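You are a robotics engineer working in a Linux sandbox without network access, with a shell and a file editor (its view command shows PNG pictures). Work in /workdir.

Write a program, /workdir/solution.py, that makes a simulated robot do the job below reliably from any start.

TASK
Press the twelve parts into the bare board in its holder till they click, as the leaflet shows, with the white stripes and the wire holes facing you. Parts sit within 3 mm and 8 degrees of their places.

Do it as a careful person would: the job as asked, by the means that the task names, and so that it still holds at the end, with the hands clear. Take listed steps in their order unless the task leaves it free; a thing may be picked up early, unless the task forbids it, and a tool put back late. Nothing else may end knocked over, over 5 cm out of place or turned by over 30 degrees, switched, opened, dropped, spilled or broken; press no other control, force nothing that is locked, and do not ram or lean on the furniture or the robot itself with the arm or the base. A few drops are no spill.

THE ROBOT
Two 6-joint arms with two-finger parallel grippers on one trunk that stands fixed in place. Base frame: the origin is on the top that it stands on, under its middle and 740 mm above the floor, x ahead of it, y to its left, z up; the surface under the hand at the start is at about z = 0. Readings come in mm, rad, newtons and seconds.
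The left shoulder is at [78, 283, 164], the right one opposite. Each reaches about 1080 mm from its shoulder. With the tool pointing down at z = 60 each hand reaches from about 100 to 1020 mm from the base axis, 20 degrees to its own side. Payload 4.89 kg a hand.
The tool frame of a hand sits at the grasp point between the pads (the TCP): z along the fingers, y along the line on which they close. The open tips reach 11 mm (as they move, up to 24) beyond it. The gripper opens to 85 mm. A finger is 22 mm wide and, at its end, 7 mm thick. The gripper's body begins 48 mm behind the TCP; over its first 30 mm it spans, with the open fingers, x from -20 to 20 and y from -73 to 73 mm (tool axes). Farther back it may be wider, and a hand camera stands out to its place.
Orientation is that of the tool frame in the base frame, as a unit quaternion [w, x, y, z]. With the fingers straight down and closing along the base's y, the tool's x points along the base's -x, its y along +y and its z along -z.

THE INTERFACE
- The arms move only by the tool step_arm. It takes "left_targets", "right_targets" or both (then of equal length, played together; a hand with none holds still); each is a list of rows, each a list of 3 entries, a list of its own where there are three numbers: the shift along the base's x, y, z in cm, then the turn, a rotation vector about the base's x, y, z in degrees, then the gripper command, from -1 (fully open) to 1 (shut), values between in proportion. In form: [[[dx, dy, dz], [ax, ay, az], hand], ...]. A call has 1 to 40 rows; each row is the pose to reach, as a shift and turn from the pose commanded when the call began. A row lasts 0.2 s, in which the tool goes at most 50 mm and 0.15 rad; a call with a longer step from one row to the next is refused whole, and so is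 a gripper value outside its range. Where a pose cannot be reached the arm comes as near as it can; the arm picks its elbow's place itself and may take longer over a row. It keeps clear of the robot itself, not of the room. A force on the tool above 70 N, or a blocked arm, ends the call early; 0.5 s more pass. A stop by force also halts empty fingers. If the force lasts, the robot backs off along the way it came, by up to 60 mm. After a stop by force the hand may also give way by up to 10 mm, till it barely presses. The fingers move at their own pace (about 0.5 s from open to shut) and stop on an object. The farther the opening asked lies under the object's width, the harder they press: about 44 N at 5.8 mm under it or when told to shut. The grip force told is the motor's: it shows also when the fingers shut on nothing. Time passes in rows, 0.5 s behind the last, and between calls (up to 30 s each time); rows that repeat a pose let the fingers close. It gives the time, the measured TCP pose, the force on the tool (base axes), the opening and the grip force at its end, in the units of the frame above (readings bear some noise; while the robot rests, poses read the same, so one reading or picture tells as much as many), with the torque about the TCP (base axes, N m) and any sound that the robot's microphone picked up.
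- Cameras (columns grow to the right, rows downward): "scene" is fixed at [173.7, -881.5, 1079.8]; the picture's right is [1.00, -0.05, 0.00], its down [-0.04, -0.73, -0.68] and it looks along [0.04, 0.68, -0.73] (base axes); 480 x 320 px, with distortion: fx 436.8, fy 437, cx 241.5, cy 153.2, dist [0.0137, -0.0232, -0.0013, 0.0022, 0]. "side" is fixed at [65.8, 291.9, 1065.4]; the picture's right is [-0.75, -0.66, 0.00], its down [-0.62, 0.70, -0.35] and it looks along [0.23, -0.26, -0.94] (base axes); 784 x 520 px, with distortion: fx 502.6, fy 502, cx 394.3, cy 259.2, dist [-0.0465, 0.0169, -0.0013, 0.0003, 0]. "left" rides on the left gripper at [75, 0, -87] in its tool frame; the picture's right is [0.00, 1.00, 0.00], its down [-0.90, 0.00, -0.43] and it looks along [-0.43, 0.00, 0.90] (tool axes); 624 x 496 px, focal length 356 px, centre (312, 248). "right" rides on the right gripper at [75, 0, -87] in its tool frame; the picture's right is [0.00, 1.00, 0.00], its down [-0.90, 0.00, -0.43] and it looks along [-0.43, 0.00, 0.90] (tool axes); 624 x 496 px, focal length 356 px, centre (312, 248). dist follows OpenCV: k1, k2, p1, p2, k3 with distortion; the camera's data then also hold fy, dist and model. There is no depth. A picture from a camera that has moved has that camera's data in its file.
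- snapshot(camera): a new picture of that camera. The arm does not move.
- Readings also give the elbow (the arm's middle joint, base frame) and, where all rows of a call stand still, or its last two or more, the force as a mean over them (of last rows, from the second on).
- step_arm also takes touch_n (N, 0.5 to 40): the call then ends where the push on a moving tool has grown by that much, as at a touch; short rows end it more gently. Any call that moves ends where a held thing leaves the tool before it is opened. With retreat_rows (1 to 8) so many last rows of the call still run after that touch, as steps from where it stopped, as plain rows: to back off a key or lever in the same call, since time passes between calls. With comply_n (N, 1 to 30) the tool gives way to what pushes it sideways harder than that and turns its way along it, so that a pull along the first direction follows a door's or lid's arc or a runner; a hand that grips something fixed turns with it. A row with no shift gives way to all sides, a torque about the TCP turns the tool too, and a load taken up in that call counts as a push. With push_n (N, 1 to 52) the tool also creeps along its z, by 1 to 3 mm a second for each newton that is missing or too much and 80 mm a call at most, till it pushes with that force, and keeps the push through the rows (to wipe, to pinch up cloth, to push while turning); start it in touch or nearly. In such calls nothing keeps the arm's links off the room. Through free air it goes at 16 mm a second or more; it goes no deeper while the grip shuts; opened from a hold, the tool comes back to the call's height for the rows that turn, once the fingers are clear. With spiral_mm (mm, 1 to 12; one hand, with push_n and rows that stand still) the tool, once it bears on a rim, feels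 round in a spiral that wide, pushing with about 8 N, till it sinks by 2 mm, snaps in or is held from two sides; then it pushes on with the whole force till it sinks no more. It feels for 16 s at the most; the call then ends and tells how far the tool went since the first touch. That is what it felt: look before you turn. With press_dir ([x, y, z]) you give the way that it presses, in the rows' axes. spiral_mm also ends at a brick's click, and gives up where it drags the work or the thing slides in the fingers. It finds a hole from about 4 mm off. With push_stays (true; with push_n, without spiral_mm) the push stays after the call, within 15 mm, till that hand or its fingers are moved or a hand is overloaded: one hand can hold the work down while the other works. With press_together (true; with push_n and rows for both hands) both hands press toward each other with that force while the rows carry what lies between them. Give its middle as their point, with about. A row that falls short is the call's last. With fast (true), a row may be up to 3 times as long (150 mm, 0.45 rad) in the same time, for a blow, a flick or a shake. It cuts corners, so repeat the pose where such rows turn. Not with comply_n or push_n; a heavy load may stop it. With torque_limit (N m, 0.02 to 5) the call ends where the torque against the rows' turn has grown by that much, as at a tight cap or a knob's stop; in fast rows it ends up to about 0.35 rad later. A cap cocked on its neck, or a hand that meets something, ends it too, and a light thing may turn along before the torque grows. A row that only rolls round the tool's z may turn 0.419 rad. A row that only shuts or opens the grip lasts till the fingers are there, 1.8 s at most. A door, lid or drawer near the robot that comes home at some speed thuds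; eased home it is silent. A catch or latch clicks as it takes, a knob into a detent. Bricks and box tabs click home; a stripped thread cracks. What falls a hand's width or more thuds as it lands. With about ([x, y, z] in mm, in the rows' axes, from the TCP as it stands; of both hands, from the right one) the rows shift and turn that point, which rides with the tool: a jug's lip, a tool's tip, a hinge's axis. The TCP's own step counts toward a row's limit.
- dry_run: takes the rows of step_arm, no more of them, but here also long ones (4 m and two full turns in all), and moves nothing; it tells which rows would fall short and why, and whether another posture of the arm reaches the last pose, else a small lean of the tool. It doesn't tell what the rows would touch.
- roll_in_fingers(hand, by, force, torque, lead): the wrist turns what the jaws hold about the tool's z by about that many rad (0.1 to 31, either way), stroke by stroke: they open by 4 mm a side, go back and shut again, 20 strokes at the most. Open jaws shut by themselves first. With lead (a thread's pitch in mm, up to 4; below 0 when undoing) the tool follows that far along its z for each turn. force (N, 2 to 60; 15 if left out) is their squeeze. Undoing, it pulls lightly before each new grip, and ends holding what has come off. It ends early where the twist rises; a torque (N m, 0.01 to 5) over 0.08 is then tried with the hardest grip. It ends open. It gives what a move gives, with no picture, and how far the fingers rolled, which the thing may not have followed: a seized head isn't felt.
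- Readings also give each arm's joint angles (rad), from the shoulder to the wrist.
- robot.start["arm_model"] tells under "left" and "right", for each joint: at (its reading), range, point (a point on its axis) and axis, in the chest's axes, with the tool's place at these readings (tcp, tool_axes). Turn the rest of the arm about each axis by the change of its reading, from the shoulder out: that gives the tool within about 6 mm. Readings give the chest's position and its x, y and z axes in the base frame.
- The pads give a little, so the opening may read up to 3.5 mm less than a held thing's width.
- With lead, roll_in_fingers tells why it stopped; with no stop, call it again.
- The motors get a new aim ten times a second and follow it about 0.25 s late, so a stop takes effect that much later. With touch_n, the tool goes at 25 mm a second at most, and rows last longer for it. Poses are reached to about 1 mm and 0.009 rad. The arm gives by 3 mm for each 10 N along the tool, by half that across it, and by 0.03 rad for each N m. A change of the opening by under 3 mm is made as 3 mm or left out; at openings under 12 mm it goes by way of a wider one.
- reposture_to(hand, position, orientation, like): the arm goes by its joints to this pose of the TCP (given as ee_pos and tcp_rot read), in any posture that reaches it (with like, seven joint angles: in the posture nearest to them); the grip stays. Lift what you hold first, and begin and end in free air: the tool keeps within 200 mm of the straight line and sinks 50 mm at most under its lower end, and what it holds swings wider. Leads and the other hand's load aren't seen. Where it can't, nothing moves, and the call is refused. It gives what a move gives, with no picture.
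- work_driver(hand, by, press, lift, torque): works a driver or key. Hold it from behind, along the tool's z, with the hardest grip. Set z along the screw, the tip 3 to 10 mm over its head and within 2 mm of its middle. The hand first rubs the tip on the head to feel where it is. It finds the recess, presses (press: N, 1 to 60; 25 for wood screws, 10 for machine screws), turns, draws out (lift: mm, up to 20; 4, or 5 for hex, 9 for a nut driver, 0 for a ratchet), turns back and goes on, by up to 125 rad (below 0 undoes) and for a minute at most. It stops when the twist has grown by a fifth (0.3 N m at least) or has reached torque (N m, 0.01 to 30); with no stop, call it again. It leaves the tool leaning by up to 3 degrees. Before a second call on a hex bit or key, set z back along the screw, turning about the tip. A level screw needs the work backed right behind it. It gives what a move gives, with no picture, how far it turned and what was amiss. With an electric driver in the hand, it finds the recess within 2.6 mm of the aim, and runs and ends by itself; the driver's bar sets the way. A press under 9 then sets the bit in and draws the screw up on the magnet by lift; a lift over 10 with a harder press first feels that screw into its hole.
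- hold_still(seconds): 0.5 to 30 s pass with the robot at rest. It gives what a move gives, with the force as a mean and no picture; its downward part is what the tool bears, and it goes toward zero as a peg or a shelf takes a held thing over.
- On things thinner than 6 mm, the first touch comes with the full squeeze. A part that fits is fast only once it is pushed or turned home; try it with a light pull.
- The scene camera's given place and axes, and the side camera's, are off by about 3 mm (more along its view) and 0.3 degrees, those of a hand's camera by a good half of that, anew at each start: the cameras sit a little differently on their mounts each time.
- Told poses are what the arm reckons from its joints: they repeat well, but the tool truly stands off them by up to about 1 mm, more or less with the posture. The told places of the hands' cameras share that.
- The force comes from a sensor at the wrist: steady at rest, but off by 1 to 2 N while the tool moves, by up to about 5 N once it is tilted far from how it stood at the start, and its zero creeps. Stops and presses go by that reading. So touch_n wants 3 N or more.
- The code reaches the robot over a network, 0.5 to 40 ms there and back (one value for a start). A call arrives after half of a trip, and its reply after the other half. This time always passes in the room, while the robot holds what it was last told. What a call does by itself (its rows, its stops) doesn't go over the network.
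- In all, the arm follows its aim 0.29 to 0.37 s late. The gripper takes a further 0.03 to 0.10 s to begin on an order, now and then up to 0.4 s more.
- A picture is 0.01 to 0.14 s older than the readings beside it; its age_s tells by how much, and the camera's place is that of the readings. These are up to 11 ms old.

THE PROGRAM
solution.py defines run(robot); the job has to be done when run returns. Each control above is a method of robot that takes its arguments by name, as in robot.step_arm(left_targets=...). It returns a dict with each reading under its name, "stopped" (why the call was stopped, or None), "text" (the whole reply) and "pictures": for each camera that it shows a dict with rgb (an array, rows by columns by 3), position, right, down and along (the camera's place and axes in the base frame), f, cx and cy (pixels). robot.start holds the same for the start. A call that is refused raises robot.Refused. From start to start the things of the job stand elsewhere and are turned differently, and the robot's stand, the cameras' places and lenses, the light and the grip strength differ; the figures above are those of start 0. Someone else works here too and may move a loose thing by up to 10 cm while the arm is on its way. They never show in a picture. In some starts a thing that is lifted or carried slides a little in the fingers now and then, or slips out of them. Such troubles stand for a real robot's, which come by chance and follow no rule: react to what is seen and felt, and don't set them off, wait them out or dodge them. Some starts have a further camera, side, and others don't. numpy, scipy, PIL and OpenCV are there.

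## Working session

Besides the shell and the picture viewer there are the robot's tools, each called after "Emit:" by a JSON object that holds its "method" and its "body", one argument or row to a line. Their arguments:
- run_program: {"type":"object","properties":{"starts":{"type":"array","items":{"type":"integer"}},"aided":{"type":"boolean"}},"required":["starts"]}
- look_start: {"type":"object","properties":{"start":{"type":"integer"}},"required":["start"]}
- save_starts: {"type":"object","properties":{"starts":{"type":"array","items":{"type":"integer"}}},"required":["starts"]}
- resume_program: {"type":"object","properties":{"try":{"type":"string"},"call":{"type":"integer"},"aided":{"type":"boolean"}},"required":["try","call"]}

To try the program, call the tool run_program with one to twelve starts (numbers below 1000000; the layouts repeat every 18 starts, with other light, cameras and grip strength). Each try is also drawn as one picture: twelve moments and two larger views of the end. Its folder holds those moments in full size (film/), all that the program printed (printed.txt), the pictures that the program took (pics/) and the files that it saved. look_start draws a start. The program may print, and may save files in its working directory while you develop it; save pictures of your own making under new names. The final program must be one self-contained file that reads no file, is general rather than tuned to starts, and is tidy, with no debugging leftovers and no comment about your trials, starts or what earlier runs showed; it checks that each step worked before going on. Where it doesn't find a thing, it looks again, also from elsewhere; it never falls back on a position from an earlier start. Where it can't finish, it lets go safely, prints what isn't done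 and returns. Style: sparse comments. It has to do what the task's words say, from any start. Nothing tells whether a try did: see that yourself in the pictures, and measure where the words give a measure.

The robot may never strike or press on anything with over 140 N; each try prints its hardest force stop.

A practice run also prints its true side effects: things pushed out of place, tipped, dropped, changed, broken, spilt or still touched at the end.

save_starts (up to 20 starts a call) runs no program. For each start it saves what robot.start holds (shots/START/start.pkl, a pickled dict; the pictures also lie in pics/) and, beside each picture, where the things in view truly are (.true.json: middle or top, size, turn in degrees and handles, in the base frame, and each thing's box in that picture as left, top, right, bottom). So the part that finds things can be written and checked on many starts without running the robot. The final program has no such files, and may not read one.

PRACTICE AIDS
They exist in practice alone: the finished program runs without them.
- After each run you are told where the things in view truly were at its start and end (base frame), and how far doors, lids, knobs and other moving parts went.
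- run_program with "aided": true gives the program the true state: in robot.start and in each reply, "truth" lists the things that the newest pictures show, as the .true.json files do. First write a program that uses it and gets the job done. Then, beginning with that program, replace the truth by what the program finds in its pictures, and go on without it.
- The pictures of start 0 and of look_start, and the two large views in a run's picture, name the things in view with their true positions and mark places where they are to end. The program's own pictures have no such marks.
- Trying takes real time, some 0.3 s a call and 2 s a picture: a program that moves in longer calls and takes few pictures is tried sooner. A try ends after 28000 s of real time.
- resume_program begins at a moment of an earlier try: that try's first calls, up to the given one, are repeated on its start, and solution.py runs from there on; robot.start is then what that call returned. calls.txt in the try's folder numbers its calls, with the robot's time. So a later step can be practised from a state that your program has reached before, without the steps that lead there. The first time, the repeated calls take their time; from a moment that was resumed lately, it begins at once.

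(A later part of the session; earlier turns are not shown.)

```bash
cd /workdir; cat src/c_view.py
```

```text
# ---------------------------------------------------------------- pictures


class View:
    """A picture from a hand's camera."""

    def __init__(self, picture, arm, holding):
        self.rgb, self.focal, self.arm = picture['rgb'], picture['f'], arm
        self.centre = np.array([picture['cx'], picture['cy']])
        axes = Rotation.from_matrix(np.array([picture['right'], picture['down'], picture['along']]).T)
        self.told = pose(picture['position'], axes)
        self.tool, self.opening, self.holding, self.spread = arm.pose, arm.opening, holding, {}

    @property
    def camera(self):
        return self.told @ self.arm.mount

    def project(self, X, camera=None):
        c = apply(inv(self.camera if camera is None else camera), X)
        return c[..., :2] / np.maximum(c[..., 2:], 1e-3) * self.focal + self.centre

    def plan(self, T, half_x, half_y, step):
        """The picture as it would lie in the plane of T, and that plane's coordinates."""
        U, V = np.meshgrid(span(half_x, step), span(half_y, step))
        q = self.project(apply(T, np.stack([U, V, 0 * U], -1))).astype(np.float32)
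        return cv2.remap(self.rgb, q[..., 0], q[..., 1], cv2.INTER_CUBIC).astype(np.float32), U, V

    @cached_property
    def clear(self):
        """Where the picture shows something other than the gripper."""
        clear = np.zeros(self.rgb.shape[:2], np.float32)
        clear[2:-2, 2:-2] = 1
        y, z = self.opening / 2, tip(self.opening)
        pad = block(11.5, (y, y + 8), (z - 38, z + 0.5))
        link = np.vstack([block(13, (y + 2, y + 22), (z - 46, z - 36)), block(19, (y / 2 + 12, y / 4 + 62), (-76, -68))])
        for solid in (pad, link, pad * [1, -1, 1], link * [1, -1, 1], block(28, 45, (-75, -62))):
            cv2.fillConvexPoly(clear, cv2.convexHull(np.int32(self.project(apply(self.tool, solid)))), 0)
        return np.maximum(clear, cv2.erode(clear * 0 + self.holding, None, borderValue=0))

    @cached_property
    def levels(self):
        return np.log(cv2.GaussianBlur(self.rgb / self.arm.white + 0.1, (0, 0), 0.8) / 1.1)

    @cached_property
    def paints(self):
        """How well each pixel matches each paint; the maps lie one below the other."""
        r, g, b = self.levels.transpose(2, 0, 1)
        marks = (r + g + b) / 3, np.hypot(r - g, b - g), np.degrees(np.arctan2(b - g, r - g))
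        maps = []
        for limits in PAINTS.values():
            off = [np.maximum(low - mark, mark - high) / margin
                   for mark, low, high, margin in zip(marks, limits[::2], limits[1::2], (0.4, 0.18, 15))]
            maps.append(np.uint8(255 * np.clip(1 - np.max(off, 0), 0, 1) * self.clear))
        return np.vstack(maps)

    @cached_property
    def glints(self):
        """Positive near fine, light detail, negative elsewhere."""
        detail = cv2.dilate(cv2.morphologyEx(self.levels.mean(2), cv2.MORPH_TOPHAT, np.ones((9, 9))), np.ones((5, 5)))
        return np.clip(detail / 0.3 - 0.7, -0.4, 0.6) * self.clear

    def edges(self, blur):
        """The direction of the edges as a doubled angle, spread over `blur` pixels."""
        if blur not in self.spread:
            if blur:
                field = cv2.GaussianBlur(self.edges(0)[..., :2], (0, 0), blur) * np.float32(np.hypot(1, blur / 1.1))
                field /= np.maximum(np.hypot(field[..., :1], field[..., 1:]), 1)
            else:
                dx, dy = (cv2.Scharr(self.levels, -1, k, 1 - k, scale=1 / 32) for k in (1, 0))
                xx, yy, xy = (dx * dx).mean(2), (dy * dy).mean(2), (dx * dy).mean(2)
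                field = np.dstack([yy - xx, -2 * xy]) / (cv2.dilate(xx + yy, np.ones((5, 5))) + 0.03 ** 2)[..., None]
            self.spread[blur] = np.dstack([field * self.clear[..., None], self.clear])
        return self.spread[blur]

    def rate(self, sight, poses, tolerance):
        """For each pose of a shape: agreement of edges, paint and glints, and how much of the first two is in view."""
        lens = np.c_[np.eye(3, 2) * self.focal, np.r_[self.centre, 1], np.zeros(3)] @ inv(self.camera)
        u, v, depth = (np.float32(lens @ poses).reshape(-1, 4) @ sight.points).reshape(len(poses), 3, -1).transpose(1, 0, 2)
        depth = np.maximum(depth, 20)
        u, v, n, height = u / depth, v / depth, len(sight.length), len(self.rgb)
        du, dv = u[:, n:2 * n] - u[:, :n], v[:, n:2 * n] - v[:, :n]
        blur = tolerance * self.focal / np.median(depth[:, 0])
        field = cv2.remap(self.edges(0 if blur < 1 else 2 ** round(np.log2(min(blur, 8)))), u[:, :n], v[:, :n], cv2.INTER_LINEAR)
        edge = (field[..., 0] * (du * du - dv * dv) + field[..., 1] * 2 * du * dv) / (du * du + dv * dv + 1e-6)
        m = 2 * n + len(sight.area)
        glint = cv2.remap(self.glints, u[:, m:], v[:, m:], cv2.INTER_LINEAR) if len(sight.glint) else u[:, m:]
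        u, v = u[:, 2 * n:m], np.clip(v[:, 2 * n:m], 0, height - 1)
        paint = cv2.remap(self.paints, u, v + sight.paint * height, cv2.INTER_LINEAR)
        return np.array([edge @ sight.length, paint @ sight.area / 255, glint @ sight.glint, field[..., 2] @ sight.length,
                         cv2.remap(self.clear, u, v, cv2.INTER_LINEAR) @ sight.area])


# ---------------------------------------------------------------- finding things


def likeness(sums):
    seen = sums[[3, 4, 3]]
    return np.array([0.7, 0.3, 0.45]) @ (sums[:3] / np.maximum(seen, 0.3 + 0.7 * seen))


def scan(shape, views, poses, tolerance):
    """How well the views agree with each of many poses."""
    sums = np.zeros((5, len(poses)))
    middles = apply(poses, shape.middle[None])[:, 0]
    for view in views:
        near = np.flatnonzero((abs(view.project(middles) / view.centre - 1) < 1.1 + shape.radius / 200).all(1))
        eye = np.einsum('pij,pi->pj', poses[near, :3, :3], view.camera[:3, 3] - middles[near])
        cells = np.round(unit(eye) * 4).astype(int)
        code = cells @ [1, 10, 100]
        for first in np.unique(code, return_index=True)[1]:
            same = near[code == code[first]]
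            for i in np.array_split(same, len(same) // 2000 + 1):
                sums[:, i] += view.rate(shape.rough_sight(tuple(cells[first])), poses[i], tolerance)
    return likeness(sums)


def judge(shape, views, poses, tolerance=0.0):
    """Like scan, but exact, for poses near the first."""
    return likeness(sum(view.rate(shape.sight(apply(inv(poses[0]), view.camera[:3, 3])), poses, tolerance) for view in views))


def refine(shape, views, start, doubt, rounds=10):
    """The best pose near `start` and its score. The rows of `doubt` are likely errors, as twists of the shape."""
    random = np.random.default_rng(0)
    mean, spread = np.zeros(len(doubt)), np.eye(len(doubt))
    reach = doubt * np.repeat([1, 0.6 * shape.radius], 3)

    def moved(steps):
        return start @ pose(shape.middle) @ twist(steps @ doubt) @ pose(-shape.middle)

    for _ in range(rounds):
        steps = mean + np.vstack([0 * mean, random.normal(size=(50 * len(mean), len(mean))) @ spread])
        score = judge(shape, views, moved(steps), 0.6 * norm(spread @ reach) / np.sqrt(len(mean))) - 0.003 * (steps ** 2).sum(1)
        best = steps[np.argsort(-score)[:6 * len(mean)]]
        spread = np.linalg.cholesky(0.75 * np.cov(best.T) + 0.2 * spread.T @ spread).T
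        mean = best.mean(0)
    return judge(shape, views, moved(mean[None]))[0], moved(mean)


def level(shift, degrees):
    """The doubt about a thing that stands upright."""
    return np.diag([shift, shift, 0, 0, 0, np.radians(degrees)])[[0, 1, 5]]


def loose(shift, degrees):
    return np.diag(np.repeat([shift, np.radians(degrees)], 3))


def search(shape, views, poses, doubt, tries):
    """The best matches round the given poses, as (score, pose), best first."""
    step = norm(doubt[0])
    score, found = scan(shape, views, poses, 0.8 * step), []
    while len(found) < tries and score.max() > -1:
        T = poses[score.argmax()]
        found.append(refine(shape, views, T, doubt))
        off = apply(poses, shape.middle[None])[:, 0] - apply(T, shape.middle)
        score[(norm(off, axis=1) < 4 * step) & ((poses[:, :3, :3] * T[:3, :3]).sum((1, 2)) > 2.5)] = -1
    return sorted(found, key=lambda match: -match[0])


def contrasts(pairs, views, poses):
    """For each pose and pair of points: how much lighter the first one looks, and how well both are seen."""
    X, normals = apply(poses, pairs[:, :3]), pairs[:, 3:] @ poses[:, :3, :3].transpose(0, 2, 1)
    contrast, weight = [], []
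    for view in views:
        u, v = np.float32(view.project(X)).transpose(2, 0, 1)
        ray = view.camera[:3, 3] - X
        seen = np.maximum((unit(ray) * normals).sum(2) - 0.15, 0) * cv2.remap(view.clear, u, v, cv2.INTER_LINEAR)
        contrast.append(np.subtract(*np.split(cv2.remap(view.levels, u, v, cv2.INTER_CUBIC).mean(2), 2, 1)))
        weight.append(np.minimum(*np.split(seen * 250 / norm(ray, axis=2), 2, 1)))
    return np.hstack(contrast), np.hstack(weight) * 2 / len(pairs)


def facing(kind, views, T):
    """T turned to where the views show the stripe or the wire holes, and how plainly they do."""
    turns = np.arange(0, 360, 6 if kind.rounded else 180)
    poses = T @ np.array([turn('z', a) for a in turns])
    contrast, weight = contrasts(kind.front, views, poses)
    vote = (weight * (np.clip(contrast / 0.35, -0.5, 1) - 0.45)).sum(1)
    best = vote.argmax()
    return poses[best], vote[best] - vote[abs((turns - turns[best] + 180) % 360 - 180) > 45].max()


def settle(kind, views, start, doubt, play=8):
    """Like refine; a round part is also turned, by the edges of its stripe and the cross on its top."""
    if not kind.rounded:
        return refine(kind, views, start, doubt)
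    fits = []
    for spin in span(play, 8):
        poses = refine(kind, views, start @ turn('z', spin), doubt)[1] @ headings(-16, 17, 1)
        contrast, weight = contrasts(kind.lines, views, poses)
        lines = np.tanh(contrast / 0.3) @ weight.mean(0) - 0.0002 * span(16, 1) ** 2
        T = poses[lines.argmax()]
        score = judge(kind, views, T[None])[0]
        fits.append((score + 0.4 * lines.max() - 0.0005 * abs(spin), score, T))
    return max(fits, key=lambda fit: fit[0])[1:]


def find_in_hand(kind, view, T, height_known):
    """The pose of a held part that may have slid from T, or None.

    One picture tells little along its line of sight; there the part is put where a slide makes it likeliest.
    """
    normal, ray = view.tool[:3, 1], unit(apply(T, kind.middle) - view.camera[:3, 3])
    moves = lattice(sorted(span(8, 2), key=abs), [0] if height_known else np.arange(0, 19, 2))
    slid = spread_over(moves[:, :1] * unit(np.cross(normal, UP)) - moves[:, 1:] * UP, T[None])
    start = slid[(judge(kind, [view], slid, 1.0) - abs(moves) @ [0.008, 0.003]).argmax()]
    r, y, z = np.array([ray, normal, UP]) @ T[:3, :3]
    doubt = np.c_[[3 * r, np.cross(r, y), 0.5 * y, 0 * y, 0 * y], [0 * y, 0 * y, 0 * y, 0.01 * z, 0.08 * y]]
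    score, found = settle(kind, [view], start, doubt[:4 + height_known], 32)
    weight = np.array([4, 4, 0.7] if height_known else [1.2, 1.2, 5]) ** -2.0
    moved = apply(found, kind.middle) - apply(T, kind.middle)
    return shifted(found, -ray * (weight * ray @ moved) / (weight @ ray ** 2 + 0.08)) if score > 0.6 * kind.plain else None


def headings(*degrees):
    return np.array([turn('z', a) for a in np.arange(*degrees)])


def spread_over(places, turns):
    """Each of the poses `turns`, shifted to each of the places."""
    return shifted(np.repeat([turns], len(places), 0), places[:, None]).reshape(-1, 4, 4)


def find_trays(views):
    places, trays = lattice(np.arange(60, 520, 9), span(720, 9), [0]), []
    for _ in range(2):
        score, T = search(TRAY, views, spread_over(places, headings(0, 180, 6)), level(7, 3), 3)[0]
        if score > 0.45:
            trays.append(T)
            places = places[norm(places - T[:3, 3], axis=1) > 150]
    return trays


def find_leaflet(views, board):
    places = apply(board, lattice(span(330, 9), np.arange(190, 400, 9), [-BOARD_Z]))
    score, T = search(LEAFLET, views, spread_over(places, turn('z', heading(board)) @ headings(-32, 33, 4)), level(8, 2), 4)[0]
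    return T if score > 0.33 else None


def find_any_way_up(kind, views, middle):
    """The score and the pose of a part whose middle is known roughly."""
    turns = pose(np.zeros((2500, 3)), Rotation.random(2500, random_state=0)) @ pose(-kind.middle)
    poses = spread_over(middle + lattice(span(8, 4), span(8, 4), span(10, 5)), turns)
    best = search(kind, views, poses, loose(2.5, 8), 8)[0][1]
    ends = [turn('x', a) @ turn('y', b) for a, b in ((0, 0), (180, 0), (90, 0), (-90, 0), (0, 90), (0, -90))]
    flips = (np.array(ends[:2 if kind.rounded else 6])[:, None] @ headings(0, 360, 15 if kind.rounded else 90)).reshape(-1, 4, 4)
    body = pose((0, 0, kind.size[2] / 2))
    flips = best @ body @ flips @ inv(body)
    flips = flips[np.argsort([-judge(kind, views, T[None], 1.0)[0] for T in flips])[:8]]
    best = max((refine(kind, views, T, loose(1.2, 3)) for T in flips), key=lambda match: match[0])[1]
    return settle(kind, views, best, loose(0.8, 2))


# ---------------------------------------------------------------- the board


def ring_score(view, T, half_x, half_y, step):
    """How much each place in the plane of T looks like a plated hole."""
    image, U, V = view.plan(T, half_x + 2.8, half_y + 2.8, step)
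    r = np.hypot(*np.meshgrid(span(2.8, step), span(2.8, step)))
    ring = cv2.GaussianBlur(np.select([r < 1.3, r < 2.2], [0, 1], 0.3).astype(np.float32), (0, 0), 0.34 / step)
    n = len(ring) // 2
    return cv2.matchTemplate(image @ np.float32([0.5, 0.2, 0.3]), ring, cv2.TM_CCOEFF_NORMED), U[n:-n, n:-n], V[n:-n, n:-n]


def find_holes(view, board, reach):
    holes, pixels = [], []
    for hole in HOLES:
        T = board @ pose(hole)
        m, U, V = ring_score(view, T, reach, reach, 0.2)
        j, i = np.unravel_index(m.argmax(), m.shape)
        if m[j, i] > 0.8 and 0 < i < m.shape[1] - 1 and 0 < j < m.shape[0] - 1:
            du = 0.1 * (m[j, i - 1] - m[j, i + 1]) / (m[j, i - 1] - 2 * m[j, i] + m[j, i + 1])
            dv = 0.1 * (m[j - 1, i] - m[j + 1, i]) / (m[j - 1, i] - 2 * m[j, i] + m[j + 1, i])
            holes.append(hole)
            pixels.append(view.project(apply(T, [U[j, i] + du, V[j, i] + dv, 0])))
    return np.reshape(holes, (-1, 3)), np.reshape(pixels, (-1, 2))


def green_patch(views):
    """The middle of the largest green area at the board's height."""
    green = 0
    for view in views:
        image, U, V = view.plan(flat(300, 0, BOARD_Z), 300, 600, 2.0)
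        r, g, b = image.transpose(2, 0, 1)
        green = green | ((g > 1.25 * r + 5) & (g > 1.15 * b + 5)).astype(np.uint8)
    green = cv2.morphologyEx(green, cv2.MORPH_CLOSE, np.ones((5, 5)))
    cover = cv2.blur(green.astype(np.float32), (75, 115), borderType=cv2.BORDER_CONSTANT)
    best = cover > cover.max() - 0.02
    return np.array([300 + U[best].mean(), V[best].mean(), BOARD_Z]) if cover.max() > 0.25 else None


def match_board(view, near):
    """The board's pose from the pattern of its holes, or None."""
    m, U, V = ring_score(view, pose(near), 170, 200, 0.4)
    peak = (m > 0.75) & (m >= cv2.dilate(m, np.ones((9, 9))))
    rings = np.c_[U[peak], V[peak]] + near[:2]
    best, board = 11, None
    for yaw in range(0, 360 if len(rings) else 0):
        votes = (rings[:, None] - apply(turn('z', yaw), HOLES)[:, :2]).reshape(-1, 2)
        count = cKDTree(votes).query_ball_point(votes, 2.5, return_length=True)
        if count.max() > best:
            best = count.max()
            board = flat(*votes[norm(votes - votes[count.argmax()], axis=1) < 2.5].mean(0), BOARD_Z, yaw)
    return board


def calibrate(views, boards):
    """The board's pose and the error of the camera's mount, from views of one hand turned different ways."""
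    seen = [find_holes(view, board, 2.5) for view, board in zip(views, boards)]
    scale = np.array([1, 1, 1, 1 / 300, 1 / 300, 1 / 300])

    def misfit(x):
        board = boards[0] @ flat(x[0], x[1], 0, x[2] / 2)
        terms = [x[3:6] / 2, x[6:9] / 1.5, x[9:] / 0.15]
        for view, (holes, pixels), own in zip(views, seen, x[9:].reshape(-1, 6)):
            terms.append((view.project(apply(board, holes), view.told @ twist((x[3:9] + own) * scale)) - pixels).ravel() / 0.15)
        return np.concatenate(terms)

    x = least_squares(misfit, np.zeros(9 + 6 * len(views)), loss='soft_l1').x
    return boards[0] @ flat(x[0], x[1], 0, x[2] / 2), twist(x[3:9] * scale)
```

```bash
cd /workdir; cat src/d_arm.py src/e_bench.py
```

```text
# ---------------------------------------------------------------- the arms

DOWN = turn('y', 180)
CAMERA = np.array([75.0, 0.0, -87.0])
CAMERA_LEAN = 25.4
UPPER_ARM, FOREARM, OFFSET, WRIST, TOOL, SHOULDER_Z = 425.0, 392.0, 134.0, 100.0, 242.0, 164.0
# The hand and the camera pole as the robot's own collision check treats them.
HULL = np.array([[0, 0, -5, 20], [0, 0, -90, 50], [78, 0, -101, 17], [0, 51, -31, 21], [0, -51, -31, 21]], float)
POLE = np.array([[41 - 0.28 * z, 0, z, 24] for z in range(40, 900, 30)])


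def tip(opening):
    """How far the finger tips reach beyond the TCP."""
    return np.sqrt(57.15 ** 2 - (opening / 2 - 4.9) ** 2) - 32.3


def gripper_balls(opening):
    """The gripper as balls (x, y, z, radius) in the tool frame."""
    y, z = opening / 2, tip(opening)
    finger = np.vstack([
        np.c_[lattice([-7, 0, 7], [y + 3.5], z - np.array([3.5, 9, 15, 22, 30])), np.full(15, 4.2)],
        np.c_[lattice([-4, 4], [y + 9.5], z - np.array([10.5, 17, 24, 32])), np.full(8, 4.7)],
        [[0, y + 7, z - 45, 14], [0, y + 25, z - 53, 12], [0, y / 2 + 43, z / 2 - 58, 13],
         [0, y / 4 + 52, -82, 14], [0, y / 2 + 10, -52, 20]]])
    body = [[0, 0, -68, 24], [0, 0, -100, 39], [0, 0, -135, 42], [80, 12, -97, 21], [80, -12, -97, 21], [55, 0, -118, 20]]
    return np.vstack([finger, finger * [1, -1, 1, 1], body])


def aiming(point, distance, yaw, pitch, high):
    """The tool pose whose camera sees a point toward `yaw`, `pitch` degrees off the vertical, `high` above the middle."""
    lean = CAMERA_LEAN - high
    R = (turn('z', yaw) @ turn('y', lean - pitch) @ DOWN)[:3, :3]
    along = R @ [-np.sin(np.radians(lean)), 0, np.cos(np.radians(lean))]
    return pose(point - distance * along - R @ CAMERA, R)


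def ball_gap(A, B):
    a, b = A[..., :3], np.swapaxes(B[..., :3], -1, -2)
    d = np.sqrt(abs(np.einsum('...ij,...ij->...i', a, a)[..., None] + (b * b).sum(-2, keepdims=True) - 2 * a @ b))
    return (d - A[..., 3:] - B[..., None, :, 3]).min((-1, -2))


class Arm:
    """One arm with its gripper and camera. The left one is reckoned as the right one's mirror image."""

    def __init__(self, robot, side):
        self.robot, self.side = robot, side
        self.mirror = np.diag([1.0, -1.0 if side == 'left' else 1.0, 1.0, 1.0])
        self.base = np.array([*robot.start['arm_model'][side]['point'][0][:2], 0.0])
        self.rest = pose(self.base + [330, 0, 340]) @ DOWN
        self.mount, self.board = np.eye(4), None
        self.asked, self.clicked, self.pixels = 85.0, False, []
        self.read(robot.start)

    def read(self, reply):
        w, x, y, z = reply[self.side + '_tcp_rot']
        self.pose = pose(reply[self.side + '_ee_pos'], Rotation.from_quat([x, y, z, w]))
        self.opening = reply[self.side + '_opening']

    def posture(self, T):
        """Swing of the base, the wrist's reach, the TCP's height and the three wrist angles."""
        T = self.mirror @ shifted(T, -self.base) @ self.mirror
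        W = T[..., :3, 3] - TOOL * T[..., :3, 2]
        reach = np.sqrt(np.maximum(W[..., 0] ** 2 + W[..., 1] ** 2 - OFFSET ** 2, 1.0))
        swing = np.arctan2(W[..., 1], W[..., 0]) - np.arctan2(OFFSET, reach)
        wrist = Rotation.from_rotvec(-swing[..., None] * UP) * Rotation.from_matrix((T @ DOWN)[..., :3, :3])
        return np.concatenate([np.stack([swing, reach, T[..., 2, 3]], -1), wrist.as_euler('YXZ')], -1)

    def poses(self, S):
        swing = Rotation.from_rotvec(S[:, :1] * UP)
        T = np.tile(np.eye(4), (len(S), 1, 1))
        T[:, :3, :3] = (swing * Rotation.from_euler('YXZ', S[:, 3:])).as_matrix() @ DOWN[:3, :3]
        T[:, :3, 3] = swing.apply(np.c_[S[:, 1], np.full(len(S), OFFSET), S[:, 2]]) + TOOL * T[:, :3, 2]
        T[:, 2, 3] = S[:, 2]
        return shifted(self.mirror @ T @ self.mirror, self.base)

    def links(self, T):
        """For poses T: the room left in the joints (mm, roughly), and balls for the inner and outer links."""
        S = self.posture(T)
        ahead = np.c_[np.cos(S[:, 0]), np.sin(S[:, 0]) * self.mirror[1, 1], 0 * S[:, 0]]
        inward = np.c_[-np.sin(S[:, 0]), np.cos(S[:, 0]) * self.mirror[1, 1], 0 * S[:, 0]]
        tool = T[:, :3, 2]
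        W = T[:, :3, 3] - TOOL * tool
        axis = ahead * np.cos(S[:, 3:4]) - UP * np.sin(S[:, 3:4])
        C = W - WRIST * axis - OFFSET * inward
        shoulder = self.base + SHOULDER_Z * UP + 0 * C
        u, v = ((C - shoulder) * ahead).sum(1), C[:, 2] - SHOULDER_Z
        d = np.hypot(u, v)
        lift = np.arctan2(u, v) - np.arccos(np.clip((UPPER_ARM ** 2 + d ** 2 - FOREARM ** 2) / (2 * UPPER_ARM * d), -1, 1))
        elbow = shoulder + UPPER_ARM * (ahead * np.sin(lift)[:, None] + UP * np.cos(lift)[:, None])
        room = np.min([d - 163, 800 - d, (S[:, 1] - 110), (3.0 - abs(S[:, 5])) * 200, (1.2 - abs(S[:, 4])) * 200,
                       (1.5 - abs(S[:, 3])) * 200, (2.2 - abs(S[:, 0])) * 200, (lift + 1.1) * 200], 0)

        def rod(a, b, radius, n):
            return [np.c_[a + (b - a) * t, np.full(len(T), radius)] for t in np.linspace(0, 1, n)]

        inner = (rod(shoulder - 140 * UP, shoulder + 10 * UP, 97, 4) + rod(shoulder + 70 * inward, shoulder + 145 * inward, 87, 3)
                 + rod(shoulder + 137 * inward, elbow + 137 * inward, 72, 10))
        middle = rod(elbow, elbow + 140 * inward, 62, 3) + rod(elbow, C, 44, 9)
        outer = (rod(C - 10 * inward, C + OFFSET * inward, 43, 4) + rod(C + OFFSET * inward - 12 * axis, W, 43, 3)[:2]
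                 + rod(W - 12 * tool, W + 130 * tool, 40, 5))
        return room, np.stack(inner, 1), np.stack(middle, 1), np.stack(outer, 1)

    def rows(self, path, opening):
        grip = float(np.clip(1 - opening / 42.5, -1, 1))
        rows, last = [], np.zeros(3)
        for T in path:
            v = Rotation.from_matrix(T[:3, :3] @ self.pose[:3, :3].T).as_rotvec(degrees=True)
            last = min(v, v - 360 * unit(v), key=lambda way: norm(way - last))
            rows.append([((T[:3, 3] - self.pose[:3, 3]) / 10).tolist(), last.tolist(), grip])
        return rows

    def sweep(self, A, B, reach=None, step=35.0):
        """Poses from A to B that swing round the arm's base, if so asked with the wrist at `reach` from it."""
        S = self.posture(np.array([A, A, B, B]))
        S[1:3, 1] = reach or S[1:3, 1]

        def at(t):
            return self.poses(np.stack([np.interp(t, range(4), joint) for joint in S.T], 1))

        t = np.linspace(0, 3, 151)
        fine = at(t)
        R = Rotation.from_matrix(fine[:, :3, :3])
        way = np.maximum(norm(np.diff(fine[:, :3, 3], axis=0), axis=1), 260 * (R[1:] * R[:-1].inv()).magnitude())
        way = np.r_[0, np.cumsum(way + 1e-9)]
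        return list(at(np.interp(np.linspace(0, way[-1], int(way[-1] / step) + 2)[1:], way, t)))

    def can_follow(self, path, opening):
        try:
            return 'fall short' not in self.robot.dry_run(**{self.side + '_targets': self.rows(path, opening)})['text']
        except self.robot.Refused:
            return False

    def step(self, rows, **options):
        try:
            reply = self.robot.step_arm(**{self.side + '_targets': rows}, **options)
        except self.robot.Refused as refusal:
            raise Trouble(f'the {self.side} arm refused a move: {refusal}') from None
        self.read(reply)
        self.clicked |= 'snap' in reply['text']
        return reply

    def follow(self, path, opening=None, check=False, **options):
        """Move along a path and settle. Raises Trouble where the move is cut short."""
        self.asked = self.asked if opening is None else opening
        path = list(path) + [path[-1]] * 2
        for part in np.array_split(np.array(path), -(-len(path) // 30)):
            if check and not self.can_follow(part, self.asked):
                raise Trouble(f'the {self.side} arm cannot go that way')
            reply = self.step(self.rows(part, self.asked), **options)
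            if reply['stopped']:
                raise Trouble(f"the {self.side} hand {reply['stopped']}")
        if norm(self.pose[:3, 3] - path[-1][:3, 3]) > 4 or angle(self.pose, path[-1]) > 2.5:
            raise Trouble(f'the {self.side} hand did not reach its pose')

    def feel(self, goal, force, step):
        """Move straight toward a pose until something pushes back; tells whether something did."""
        stopped = self.step(self.rows(line(self.pose, goal, step) + [goal] * 2, self.asked), touch_n=force)['stopped']
        if stopped and 'left the tool' in stopped:
            raise Trouble(f'the {self.side} hand {stopped}')
        return bool(stopped)

    def push_down(self, force, rows, **options):
        return self.step(self.rows([self.pose] * rows, 0), push_n=force, press_dir=[0, 0, -1], **options)['stopped'] or ''

    def grip(self, opening):
        self.asked = opening
        self.step(self.rows([self.pose] * 3, opening))

    def look(self, holding=False):
        view = View(self.robot.snapshot(camera=self.side)['pictures'][self.side], self, holding)
        if len(self.pixels) < 3:
            self.pixels.append(view.rgb[:300:4, ::4].reshape(-1, 3))
            pixels = np.float32(np.vstack(self.pixels))
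            order = np.argsort(pixels.sum(1))
            self.white = np.median(pixels[order[len(order) * 45 // 100:len(order) * 75 // 100]], 0)
        return view


def line(A, B, step=20.0):
    v = Rotation.from_matrix(B[:3, :3] @ A[:3, :3].T).as_rotvec()
    d = B[:3, 3] - A[:3, 3]
    n = int(max(norm(d) / step, norm(v) / 0.1)) + 1
    return [pose(A[:3, 3] + d * t, Rotation.from_rotvec(v * t).as_matrix() @ A[:3, :3]) for t in np.arange(1, n + 1) / n]



# ---------------------------------------------------------------- planning

SLACK = 11.0
HOVER = 17.0
AWKWARD = 45.0
BACK = pose((0, 0, -36))
Box = namedtuple('Box', 'pose half corner', defaults=[0.0])
Plan = namedtuple('Plan', 'cost arm grasp width goal')


def box_gap(balls, boxes, top=0.0):
    """The least distance of each set of balls from the boxes and the bench top, where that is under 60."""
    X, radius = balls[..., :3].reshape(-1, 3), balls[..., 3].ravel()
    gap = X[:, 2] - radius - top
    for T, half, corner in boxes:
        near = np.flatnonzero(X[:, 2] - radius < T[2, 3] + abs(T[2, :3]) @ half + 60)
        near = near[abs(X[near, 1] - T[1, 3]) - radius[near] < abs(T[1, :3]) @ half + 60]
        q = T[:3, :3].T @ (X[near] - T[:3, 3]).T
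        x, y, z = abs(q[0]) - half[0] + corner, abs(q[1]) - half[1] + corner, abs(q[2]) - half[2]
        side = np.sqrt(np.maximum(x, 0) ** 2 + np.maximum(y, 0) ** 2) + np.minimum(np.maximum(x, y), 0) - corner
        d = np.sqrt(np.maximum(side, 0) ** 2 + np.maximum(z, 0) ** 2) + np.minimum(np.maximum(side, z), 0)
        gap[near] = np.minimum(gap[near], d - radius[near])
    return gap.reshape(balls.shape[:-1]).min(-1)


def placed(T, balls):
    X = apply(T, balls[:, :3])
    return np.concatenate([X, np.broadcast_to(balls[:, 3:], X.shape[:-1] + (1,))], -1)


@cache
def grasps(kind):
    """Tool poses in the part's frame, the widths that they grip, and how poorly they hold."""
    across, back = lattice(span(10, 1), np.arange(0.5, 37)).T
    found = []
    for yaw in range(0, 360, 15 if kind.rounded else 90):
        width, half, low, high = kind.grips[yaw % 180 == 0]
        heights = np.unique(np.maximum([high - 8, high - 14, high - 22], (low + high) / 2 - 2))
        for lean, height, reach in lattice(np.arange(-150, 151, 10), heights, [-2, 2, 6, 10]):
            T = pose((0, 0, height)) @ turn('y', lean) @ DOWN
            u, _, z = apply(T, np.c_[across, 0 * across, reach - back]).T
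            on = (abs(u) <= half) & (z >= low) & (z <= high)
            hold = min(on.sum() / min(2 * half + 1, 14), 20)
            if hold >= 8:
                found.append((turn('z', yaw) @ T @ pose((0, 0, reach - tip(width))), width,
                              (20 - hold) ** 2 / 20 + abs(u[on].mean()) * 0.7))
    return tuple(np.array(column) for column in zip(*found))


@cache
def rests(kind):
    """The poses of a part on a flat top: on its pins, on its head and on its sides."""
    turns = [np.eye(4), turn('x', 180), *(turn('x', 90) @ headings(0, 360, 30 if kind.rounded else 90))]
    turns = np.array(turns) @ pose(-kind.middle)
    return shifted(turns, -apply(turns, kind.corners)[:, :, 2:].min(1) * UP)


class Part:
    """A part is loose, held (by `arm`, whose pose in the part's frame is `grasp`), seated or lost."""

    def __init__(self, name, T):
        self.name, self.kind, self.pose, self.state = name, KINDS[name], T, 'loose'
        self.arm = self.grasp = self.width = None

    @property
    def middle(self):
        return apply(self.pose, self.kind.middle)

    def is_held(self):
        return self.state == 'held' and abs(self.arm.opening - self.width) < 3.5

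    def box(self):
        half = (self.kind.size + [0, 0, PIN]) / 2
        return Box(self.pose @ pose((0, 0, half[2] - PIN)), half, half[0] * self.kind.rounded)

    def balls(self):
        half = self.kind.size / 2 - 4
        return np.c_[lattice([-half[0], half[0]], [-half[1], half[1]], [0, half[2] + 2, 2 * half[2] + 4]), np.full(12, 4.5)]


class Bench:
    """What stands where, and how the arms get round it."""

    def __init__(self, arms):
        self.arms, self.parts, self.trays, self.rails = arms, [], [], []
        self.board = self.leaflet = None

    def boxes(self, but=None):
        room = flat(210, -180, BOARD_Z, -90) if self.board is None else self.board
        boxes = [Box(pose((-10, 0, 40)), (95, 45, 42)), Box(turn('y', -15) @ pose((0, 0, 600)), (30, 25, 600)),
                 Box(room @ pose((0, 505, 500)), (1500, 100, 600)), Box(room @ pose((-870, 0, 500)), (100, 1500, 600))]
        if self.leaflet is None:
            boxes.append(Box(pose((600, 0, 135)), (170, 700, 135)))
        else:
            boxes.append(Box(self.leaflet @ pose((0, -96, 0)) @ turn('x', -27) @ pose((0, 45, 148)), (220, 55, 155)))
        if self.board is not None:
            boxes += [Box(self.board @ pose((0, 0, -15)), (136, 96, 15)), Box(self.board @ pose((0, 0, -27)), (152, 98, 3))]
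            boxes += [Box(self.board @ pose((x, 0, 0)), (10, 45, 4)) for x in (-119, 119)]
        boxes += [Box(T, (105, 75, RAIL_Z)) for T in self.trays]
        return boxes + self.part_boxes(but)

    def part_boxes(self, but=None):
        return [part.box() for part in self.parts if part is not but and part.state in ('loose', 'seated')]

    def surface(self, places):
        """These places at the height of the bench or of the board's holder."""
        on_board = (abs(apply(inv(self.board), places)[:, :2]) < (136, 96)).all(1)
        return np.c_[places[:, :2], np.where(on_board, BOARD_Z, 1.0)]

    def unoccupied(self, places):
        return places[box_gap(np.c_[places, np.zeros(len(places))][:, None], self.part_boxes(), -100) > 2]

    def note_rails(self, part):
        """Remember where a part with one row of pins stands on a tray's rails."""
        if len(part.kind.pins) == 2 and tilt(part.pose) < 0.1 and abs(part.pose[2, 3] - RAIL_Z) < 0.1:
            self.rails = [T for T in self.rails if norm(T[:3, 3] - part.pose[:3, 3]) > 15] + [part.pose]

    def arm_room(self, arm, T, parked=False):
        """How far the arm keeps from its joints' limits, itself, the other arm and the things around."""
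        room, inner, middle, outer = arm.links(T)
        moving = np.concatenate([outer, placed(T, HULL)], 1)
        other = self.arms[arm is self.arms[0]]
        at = (other.rest if parked else other.pose)[None]
        fixed, *free = other.links(at)[1:]
        there = np.concatenate([POLE[None], fixed, np.concatenate([*free, placed(at, HULL)], 1) + [0, 0, 0, 25]], 1)
        return np.min([room, ball_gap(inner, moving) - 3, ball_gap(np.concatenate([middle, moving], 1), there) - 6,
                       box_gap(np.concatenate([middle, outer], 1), self.boxes()) - 22], 0)

    def hand_room(self, T, widths, boxes):
        """How far the fingers, shut and open, keep from things at poses T and on the way up from there."""
        room = np.zeros(len(T))
        for width in np.unique(widths):
            at = T[widths == width]
            balls = placed(at, gripper_balls(width + SLACK))
            room[widths == width] = np.min([box_gap(placed(at, gripper_balls(width)[:15] * [1, s, 1, 1]), boxes) for s in (1, -1)] +
                                           [box_gap(balls + [0, 0, up, 0], boxes) for up in (0, 12, 30)], 0)
        return room

    def plans(self, part, start, goals, limit=6):
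        """The best ways to take a part from `start` to one of the poses `goals`."""
        G, widths, weak = grasps(part.kind)
        boxes = self.boxes(but=part)
        keep = (start @ G)[:, 2, 2] < -0.45
        keep &= np.any([(goal @ G)[:, 2, 2] < -0.45 for goal in goals], 0)
        if not keep.any():
            return []
        G, widths, weak = G[keep], widths[keep], weak[keep]

        def strain(T):
            room = self.hand_room(T, widths, boxes)
            lean, roll = 180 - tilt(T), abs(T[:, 2, 1])
            cost = (lean / 16) ** 2 + 2.5 * np.maximum(4 - room, 0) ** 2 + 30 * roll
            cost[(room < 0.8) | (lean > 63) | (roll > 0.45)] = np.inf
            costs = np.full((2, len(T)), np.inf)
            ok = np.isfinite(cost)
            for k, arm in enumerate(self.arms if ok.any() else []):
                room = np.min([self.arm_room(arm, S, True) for S in (T[ok], T[ok] @ BACK, shifted(T[ok], 60 * UP))], 0)
                far = np.maximum(arm.posture(T[ok])[:, 1] - 550, 0)
                costs[k, ok] = np.where(room < -10, np.inf, cost[ok] + (np.maximum(30 - room, 0) / 14) ** 2 + (far / 90) ** 2)
            return costs

        taking = strain(start @ G) + weak
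        found = []
        for goal in goals if np.isfinite(taking).any() else []:
            cost = taking + strain(goal @ G)
            for k, arm in enumerate(self.arms):
                way = abs(arm.posture(goal @ G) - arm.posture(start @ G))
                cost[k] += np.maximum(way[:, 3:].max(1), 2 * way[:, 0])
                for _ in range(limit):
                    i = cost[k].argmin()
                    if np.isfinite(cost[k, i]):
                        found.append(Plan(cost[k, i], arm, G[i], widths[i], goal))
                        cost[k, abs(G[:, :3, :3] - G[i, :3, :3]).max((1, 2)) < 0.01] = np.inf
        return sorted(found, key=lambda plan: plan.cost)

    def free_spots(self, part):
        """A few bare places on the bench, at a handy distance from the arms and near the part."""
        spots = lattice(np.arange(180, 520, 40), self.board[1, 3] + span(600, 40), [10], [18])
        spots = spots[box_gap(spots[:, None], self.boxes(but=part), -100) > 55, :3] * [1, 1, 0]
        cost = np.min([abs(norm(spots - arm.base, axis=1) - 400) for arm in self.arms], 0) + norm(spots - part.middle, axis=1) / 4
        found = []
        while len(found) < 3 and np.isfinite(cost).any():
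            found.append(spots[cost.argmin()])
            cost[norm(spots - found[-1], axis=1) < 150] = np.inf
        return np.reshape(found, (-1, 3))

    def detours(self, part, goals, limit):
        """Ways to put a part down where it can be gripped better, upright if possible."""
        spots = self.free_spots(part)
        if len(part.kind.pins) == 2:
            stands = [T @ half for T in self.rails for half in headings(0, 360, 180)
                      if box_gap(placed(T, part.balls()), self.part_boxes(but=part)) > 2]
        else:
            stands = spread_over(spots, headings(0, 180, 45) @ rests(part.kind)[0])
        onward = {}
        for T in stands:
            if not np.allclose(T, part.pose, atol=0.2):
                onward[T.tobytes()] = (T, min([plan.cost for plan in self.plans(part, T, goals)] + [np.inf]))
        stands = [T for T, cost in onward.values() if cost < limit - 10]
        yield from sorted(self.plans(part, part.pose, stands), key=lambda plan: plan.cost + onward[plan.goal.tobytes()][1])
        sides = rests(part.kind)[2:]
        sides = sides[np.argsort(-sides[:, 2, :3] @ part.pose[2, :3])[:3 if abs(part.pose[2, 2]) < 0.7 else 4]]
        for spot in spots:
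            beds = spread_over(spot[None], (headings(0, 360, 45)[:, None] @ sides).reshape(-1, 4, 4))
            tried = {}
            for plan in self.plans(part, part.pose, beds, 2):
                if plan.goal.tobytes() not in tried:
                    tried[plan.goal.tobytes()] = any(after.cost < 60 for after in self.plans(part, plan.goal, [*goals, *stands], 1))
                if tried[plan.goal.tobytes()]:
                    yield plan

    def route(self, arm, start, goal, opening, load=None):
        """A free path up from `start`, across, and down to `goal`; `load` is a part in the hand."""
        balls = gripper_balls(opening)
        if load is not None:
            balls = np.vstack([balls, placed(inv(load.grasp), load.balls())])
        boxes = self.boxes(but=load)
        ends = np.array([start, goal])
        lowest = placed(ends, balls)[..., 2] - balls[:, 3]
        free = min(10, box_gap(placed(ends, balls), boxes).min() - 0.5)
        room = self.arm_room(arm, ends)
        tight = min(0, room[0], max(room[1], -10)) - 5
        for floor in (45, 65, 92, 130, 200, 290):
            a, b = (shifted(T, UP * max(floor - z.min(), 0)) for T, z in zip(ends, lowest))
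            upright = np.array(line(start, a, 8) + line(b, goal, 8))
            if box_gap(placed(upright, balls), boxes).min() < free or self.arm_room(arm, upright).min() < tight:
                continue
            for reach in (None, 340, 270):
                across = np.array([a, *arm.sweep(a, b, reach, 12)])
                if box_gap(placed(across, balls), boxes).min() > 11 and self.arm_room(arm, across).min() > tight:
                    return line(start, a) + [a] + arm.sweep(a, b, reach) + [b] + line(b, goal)
        return None
```

```bash
cd /workdir; cat src/f_job.py
```

```text
# ---------------------------------------------------------------- the job


class Job:
    def __init__(self, robot):
        self.arms = [Arm(robot, 'left'), Arm(robot, 'right')]
        self.bench = Bench(self.arms)

    # Getting about

    def travel(self, arm, goal, opening=None, load=None):
        opening = arm.asked if opening is None else opening
        path = self.bench.route(arm, arm.pose, goal, load.width if load else max(opening, arm.opening), load)
        if path is None:
            raise Trouble(f'the {arm.side} hand has no free way')
        arm.follow(path, opening, check=True)

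    def rise(self, arm):
        arm.follow(line(arm.pose, shifted(arm.pose, UP * max(350 - arm.pose[2, 3], 0)), 35))

    def park(self, arm):
        if norm(arm.pose - arm.rest) > 10:
            try:
                self.travel(arm, arm.rest)
            except Trouble:
                self.rise(arm)
                arm.follow(arm.sweep(arm.pose, arm.rest), check=True)

    def take_turn(self, arm):
        self.park(self.arms[arm is self.arms[0]])

    # Looking

    def look_at(self, point, distance, yaw, pitch=25, high=0, arms=None):
        """A view of a point, from as nearly the given way as an arm can manage, in a list; empty if there is none."""
        ways = lattice(np.arange(-180, 180, 15), [0, 12, 25, 38, 50], [distance, distance + 35])
        T = np.array([aiming(point, d, y + yaw, p, high) for y, p, d in ways])
        costs = []
        for arm in self.arms:
            free = (self.bench.arm_room(arm, T, True) > 8) & (box_gap(placed(T, gripper_balls(85)), self.bench.boxes()) > 15)
            cost = (ways[:, 0] / 30) ** 2 + ((ways[:, 1] - pitch) / 14) ** 2 + (ways[:, 2] > distance) / 2
            cost += (np.maximum(arm.posture(T)[:, 1] - 500, 0) / 110) ** 2 + 2 * (norm(arm.pose - arm.rest) < 10)
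            costs.append(np.where(free & (arm in (arms or self.arms)), cost, np.inf))
        costs = np.array(costs)
        for k, i in zip(*np.unravel_index(np.argsort(costs, axis=None)[:8], costs.shape)):
            if np.isfinite(costs[k, i]):
                self.take_turn(self.arms[k])
                try:
                    self.travel(self.arms[k], T[i], 85)
                except Trouble:
                    continue
                return [self.arms[k].look()]
        return []

    def look_round(self, point, distance, yaws=(0, 110, -110), pitch=28):
        return [view for yaw in yaws for view in self.look_at(point, distance, yaw, pitch, 9)]

    def overview(self):
        x, y = self.bench.board[:2, 3]
        return [view for dx, dy, yaw in ((60, -400, 0), (30, -220, 90), (60, 0, 0), (30, 220, -90), (60, 400, 0))
                for view in self.look_at(np.array([x + dx, y + dy, 0]), 440, yaw, 0)]

    def find_furniture(self, views):
        bench, trays = self.bench, find_trays(views)
        unmoved = [T for T in trays if any(norm(T[:3, 3] - old[:3, 3]) < 12 for old in bench.trays)]
        bench.rails = [R for R in bench.rails if any(norm(R[:3, 3] - T[:3, 3]) < 100 for T in unmoved)]
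        bench.trays, bench.leaflet = trays, find_leaflet(views, bench.board)

    def measure_board(self, arm, near):
        views, boards = [], []
        for yaw in (0, 90, -90, 45, -45, 135, -135):
            for view in self.look_at(near - 15 * turn('z', yaw)[:3, 0], 215, yaw, arms=[arm]):
                board = match_board(view, near)
                if board is not None:
                    views.append(view)
                    boards.append(board)
                    near = board[:3, 3]
            if len(views) == 3:
                break
        if len(views) < 2:
            raise Trouble("the board's holes are not to be seen")
        arm.board, arm.mount = calibrate(views, boards)
        self.bench.board = arm.board

    def survey(self):
        for arm in self.arms:
            self.rise(arm)
        for arm in self.arms:
            arm.follow(arm.sweep(arm.pose, arm.rest), check=True)
        for y in (0, -250, 250):
            near = green_patch(self.look_at(np.array([340, y, 0]), 440, 0, 0))
            if near is not None:
                break
        else:
            raise Trouble('the board is not to be seen')
        self.bench.board = flat(*near, -90)
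        self.find_furniture(self.overview())
        for arm in self.arms[::-1]:
            self.measure_board(arm, self.bench.board[:3, 3])

    def missing(self):
        return Counter(name for name, _, _ in SITES) - Counter(part.name for part in self.bench.parts if part.state != 'lost')

    def take_stock(self):
        """Find all the parts that are not seated yet."""
        bench = self.bench
        earlier = [part for part in bench.parts if part.state != 'seated']
        for part in earlier:
            part.state = 'lost' if part.state == 'held' else part.state
        matches, wanted = [], set(self.missing()) | {part.name for part in earlier}
        for tray in bench.trays[::-1]:
            views = self.look_round(tray[:3, 3] + 20 * UP, 250)
            places = apply(tray, lattice(span(92, 4), span(62, 4), [RAIL_Z]))
            for name in sorted(wanted) if views else []:
                kind = KINDS[name]
                poses = spread_over(places, headings(0, 360 if kind.rounded else 180, 15))
                matches += [(score, name, T, views) for score, T in search(kind, views, poses, level(2.5, 8), 3)]
        bench.parts = [part for part in bench.parts if part.state == 'seated']
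        upright = []
        for score, name, T, views in sorted(matches, key=lambda match: -match[0]):
            part = Part(name, T)
            if score > part.kind.plain and self.missing()[name] and len(bench.unoccupied(part.middle[None])):
                bench.parts.append(part)
                upright.append((part, views))
        for part, views in upright:
            self.find_front(part, views)
            bench.note_rails(part)
        for name in self.missing().elements():
            hints = [part.middle for part in earlier if part.name == name and len(bench.unoccupied(part.middle[None]))]
            part = self.hunt(name, hints or [T[:3, 3] for T in bench.trays] + [bench.board[:3, 3]])
            bench.parts += [part] if part else []

    def find_front(self, part, views):
        if part.kind.front is None:
            return
        T, sure = facing(part.kind, views, part.pose)
        if sure < 0.08:
            views = views + self.look_round(part.middle, 190, heading(part.pose) + np.array([90, -90]), 45)
            T, sure = facing(part.kind, views, part.pose)
        part.pose = settle(part.kind, views, T, level(0.7, 2) if tilt(T) < 0.1 else loose(0.7, 1))[1]

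    def hunt(self, name, hints):
        """Search the bench for a part that may lie any way up, beginning where it was last."""
        kind, bench = KINDS[name], self.bench
        tiles = lattice([130, 290, 450], bench.board[1, 3] + span(640, 160), [0])
        tiles = tiles[np.argsort(np.min([norm(tiles - hint, axis=1) for hint in hints], 0))]
        turns = (headings(0, 360, 20)[:, None] @ rests(kind)[np.r_[:2, 2:len(rests(kind)):1 + kind.rounded]]).reshape(-1, 4, 4)
        for tile in bench.surface(np.vstack([hints, tiles])):
            views = self.look_round(tile + 10 * UP, 270, (0, 110), 15)
            places = bench.surface(tile + lattice(span(100, 5), span(100, 5), [0]))
            places = bench.unoccupied(places + 10 * UP) - 8 * UP
            matches = search(kind, views, spread_over(places, turns), loose(3, 9), 6) if views else []
            for score, T in matches[:1]:
                middle = apply(T, kind.middle)
                views = self.look_round(middle, 185) if score > 0.7 * kind.plain else []
                if len(views) > 1:
                    score, T = find_any_way_up(kind, views, middle)
                    part = Part(name, T)
                    if score > 0.92 * kind.plain and len(bench.unoccupied(part.middle[None])):
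                        return part
        return None

    # Handling

    def choose(self, name, goals):
        """A part of this name and a plan that brings it to one of the goals, or else a step nearer."""
        parts = [part for part in self.bench.parts if part.name == name and part.state == 'loose']
        direct = sorted(((part, plan) for part in parts for plan in self.bench.plans(part, part.pose, goals)),
                        key=lambda option: option[1].cost)
        detours = ((part, plan) for part in parts for plan in self.bench.detours(part, goals, AWKWARD))
        for part, plan in chain((option for option in direct if option[1].cost < AWKWARD), islice(detours, 30),
                                (option for option in direct if option[1].cost >= AWKWARD)):
            if self.workable(part, plan):
                return part, plan
        raise Trouble(f'there is no way to take a {name}' if parts else f'no {name} is to be found')

    def workable(self, part, plan):
        arm, take, put = plan.arm, part.pose @ plan.grasp, plan.goal @ plan.grasp
        part.arm, part.grasp, part.width = arm, plan.grasp, plan.width
        self.take_turn(arm)
        there = self.bench.route(arm, arm.pose, take @ BACK, plan.width + SLACK)
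        on = self.bench.route(arm, shifted(take, 10 * UP), shifted(put, HOVER * UP), plan.width, part)
        return there and on and arm.can_follow([*there[::len(there) // 12 + 1], take @ BACK, take,
                                                *on[::len(on) // 24 + 1], put], plan.width + SLACK)

    def take(self, part):
        """Go to a part, see that it is still there, and grip it."""
        arm = part.arm
        self.travel(arm, part.pose @ part.grasp @ BACK, part.width + SLACK)
        score, T = settle(part.kind, [arm.look()], part.pose, level(2, 3) if tilt(part.pose) < 0.1 else loose(1.2, 2))
        if score < 0.88 * part.kind.plain:
            raise Trouble(f'the {part.name} is not where it was')
        part.pose = T
        self.bench.note_rails(part)
        take = T @ part.grasp
        arm.follow(line(arm.pose, take @ BACK, 12) + line(take @ BACK, take, 12), touch_n=9)
        arm.grip(0)
        if abs(arm.opening - part.width) > 3.5:
            raise Trouble(f'the {part.name} is not in the grip')
        part.grasp, part.state, arm.clicked = inv(T) @ arm.pose, 'held', False

    def pull(self, part, height):
        """Lift a part with a light pull; tells whether it came."""
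        return not part.arm.feel(shifted(part.arm.pose, height * UP), 10, 5)

    def measure_grasp(self, part, height_known):
        arm = part.arm
        if not part.is_held():
            raise Trouble(f'the {part.name} has slipped out')
        T = find_in_hand(part.kind, arm.look(holding=True), arm.pose @ inv(part.grasp), height_known)
        if T is not None:
            part.grasp = inv(T) @ arm.pose

    def carry(self, part, goal):
        self.travel(part.arm, shifted(goal @ part.grasp, HOVER * UP), load=part)

    def hover(self, part, goal, height_known=False):
        """Line a held part up over its goal; gives the tool's pose there."""
        self.measure_grasp(part, height_known)
        put, arm = goal @ part.grasp, part.arm
        arm.follow(line(arm.pose, shifted(put, max(arm.pose[2, 3] - put[2, 3], PIN + 5) * UP), 8))
        return put

    def press(self, part, goal):
        """Press a held part into the board until it clicks."""
        arm, on_pins = part.arm, False
        for _ in range(4):
            seat = self.hover(part, goal, on_pins)
            arm.feel(shifted(seat, (PIN + 2.5) * UP), 8, 5)
            on_pins = part.is_held() and 'sank' not in arm.push_down(30, 3, spiral_mm=4)
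            if on_pins:
                T = arm.pose @ inv(part.grasp)
                part.grasp = inv(shifted(T, (goal[2, 3] + PIN - T[2, 3]) * UP)) @ arm.pose
            elif part.is_held() and not arm.clicked:
                arm.push_down(42, 8)
            if arm.clicked or not self.pull(part, HOVER):
                return
        raise Trouble(f'the {part.name} does not go in')

    def set_down(self, part, goal):
        arm, put = part.arm, self.hover(part, goal)
        arm.feel(shifted(put, 6 * UP), 5, 5)
        arm.feel(shifted(put, -7 * UP), 4, 1.5)
        if arm.pose[2, 3] > put[2, 3] + 3 and abs(goal[2, 3] - RAIL_Z) < 0.1:
            arm.push_down(8, 3, spiral_mm=3)
        self.let_go(part, goal, 'loose')

    def let_go(self, part, T, state):
        arm = part.arm
        part.pose, part.state = T, state
        arm.grip(part.width + SLACK - 1)
        arm.follow(line(arm.pose, shifted(arm.pose, 45 * UP), 12))

    def sits(self, part):
        """Whether a part that was just let go is seen in its place; a second look is taken from elsewhere."""
        for views in (lambda: [part.arm.look()], lambda: self.look_round(part.middle, 185)):
            score, T = settle(part.kind, views() or [part.arm.look()], part.pose, level(1.5, 3))
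            if score > 0.85 * part.kind.plain and norm(T[:3, 3] - part.pose[:3, 3]) < 3 and angle(T, part.pose) < 8:
                return True
        return False

    def free_hand(self, part):
        """After trouble: put the part back where it was taken, or else just open the fingers and draw back."""
        arm = part.arm
        if part.is_held():
            try:
                self.carry(part, part.pose)
                return self.set_down(part, part.pose)
            except Trouble:
                if part.is_held():
                    arm.feel(shifted(arm.pose, -UP * min(arm.pose[2, 3], 150)), 5, 5)
        if part.state == 'held':
            part.pose, part.state = arm.pose @ inv(part.grasp), 'lost'
        arm.grip(max(arm.opening + 4, part.width + SLACK) if arm.asked < 1 else arm.asked)
        arm.feel(shifted(arm.pose, 50 * UP), 15, 5)

    def fit(self, name, x, y):
        """Bring one part into its place, whatever happens to it on the way."""
        site = self.bench.board @ pose((x, y, 0))
        goals = [site] if KINDS[name].front is not None else [site, site @ turn('z', 180)]
        for attempt in range(10):
            part = None
            try:
                part, plan = self.choose(name, goals)
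                self.take(part)
                if not any(plan.goal is goal for goal in goals):
                    if not self.pull(part, 10):
                        raise Trouble(f'the {name} is stuck')
                    self.carry(part, plan.goal)
                    self.set_down(part, plan.goal)
                    continue
                goal = part.arm.board @ inv(self.bench.board) @ plan.goal
                if self.pull(part, 10):
                    self.carry(part, goal)
                    self.press(part, goal)
                self.let_go(part, goal, 'seated')
                if self.sits(part):
                    return
                part.state = 'lost'
                raise Trouble(f'the {name} is not in its place')
            except Trouble as trouble:
                print(trouble)
                if part is not None:
                    self.free_hand(part)
                self.find_furniture(self.overview())
                self.take_stock()
        raise Trouble(f'the {name} cannot be fitted')


def run(robot):
    job, todo = Job(robot), list(SITES)
    try:
        job.survey()
        job.take_stock()
        while todo:
            job.fit(*todo[0])
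            todo.pop(0)
    except Trouble as trouble:
        print(f'Stopped: {trouble}. Not fitted:', ', '.join(name for name, _, _ in todo))
    for arm in job.arms:
        try:
            job.park(arm)
        except Trouble as trouble:
            print(trouble)
```

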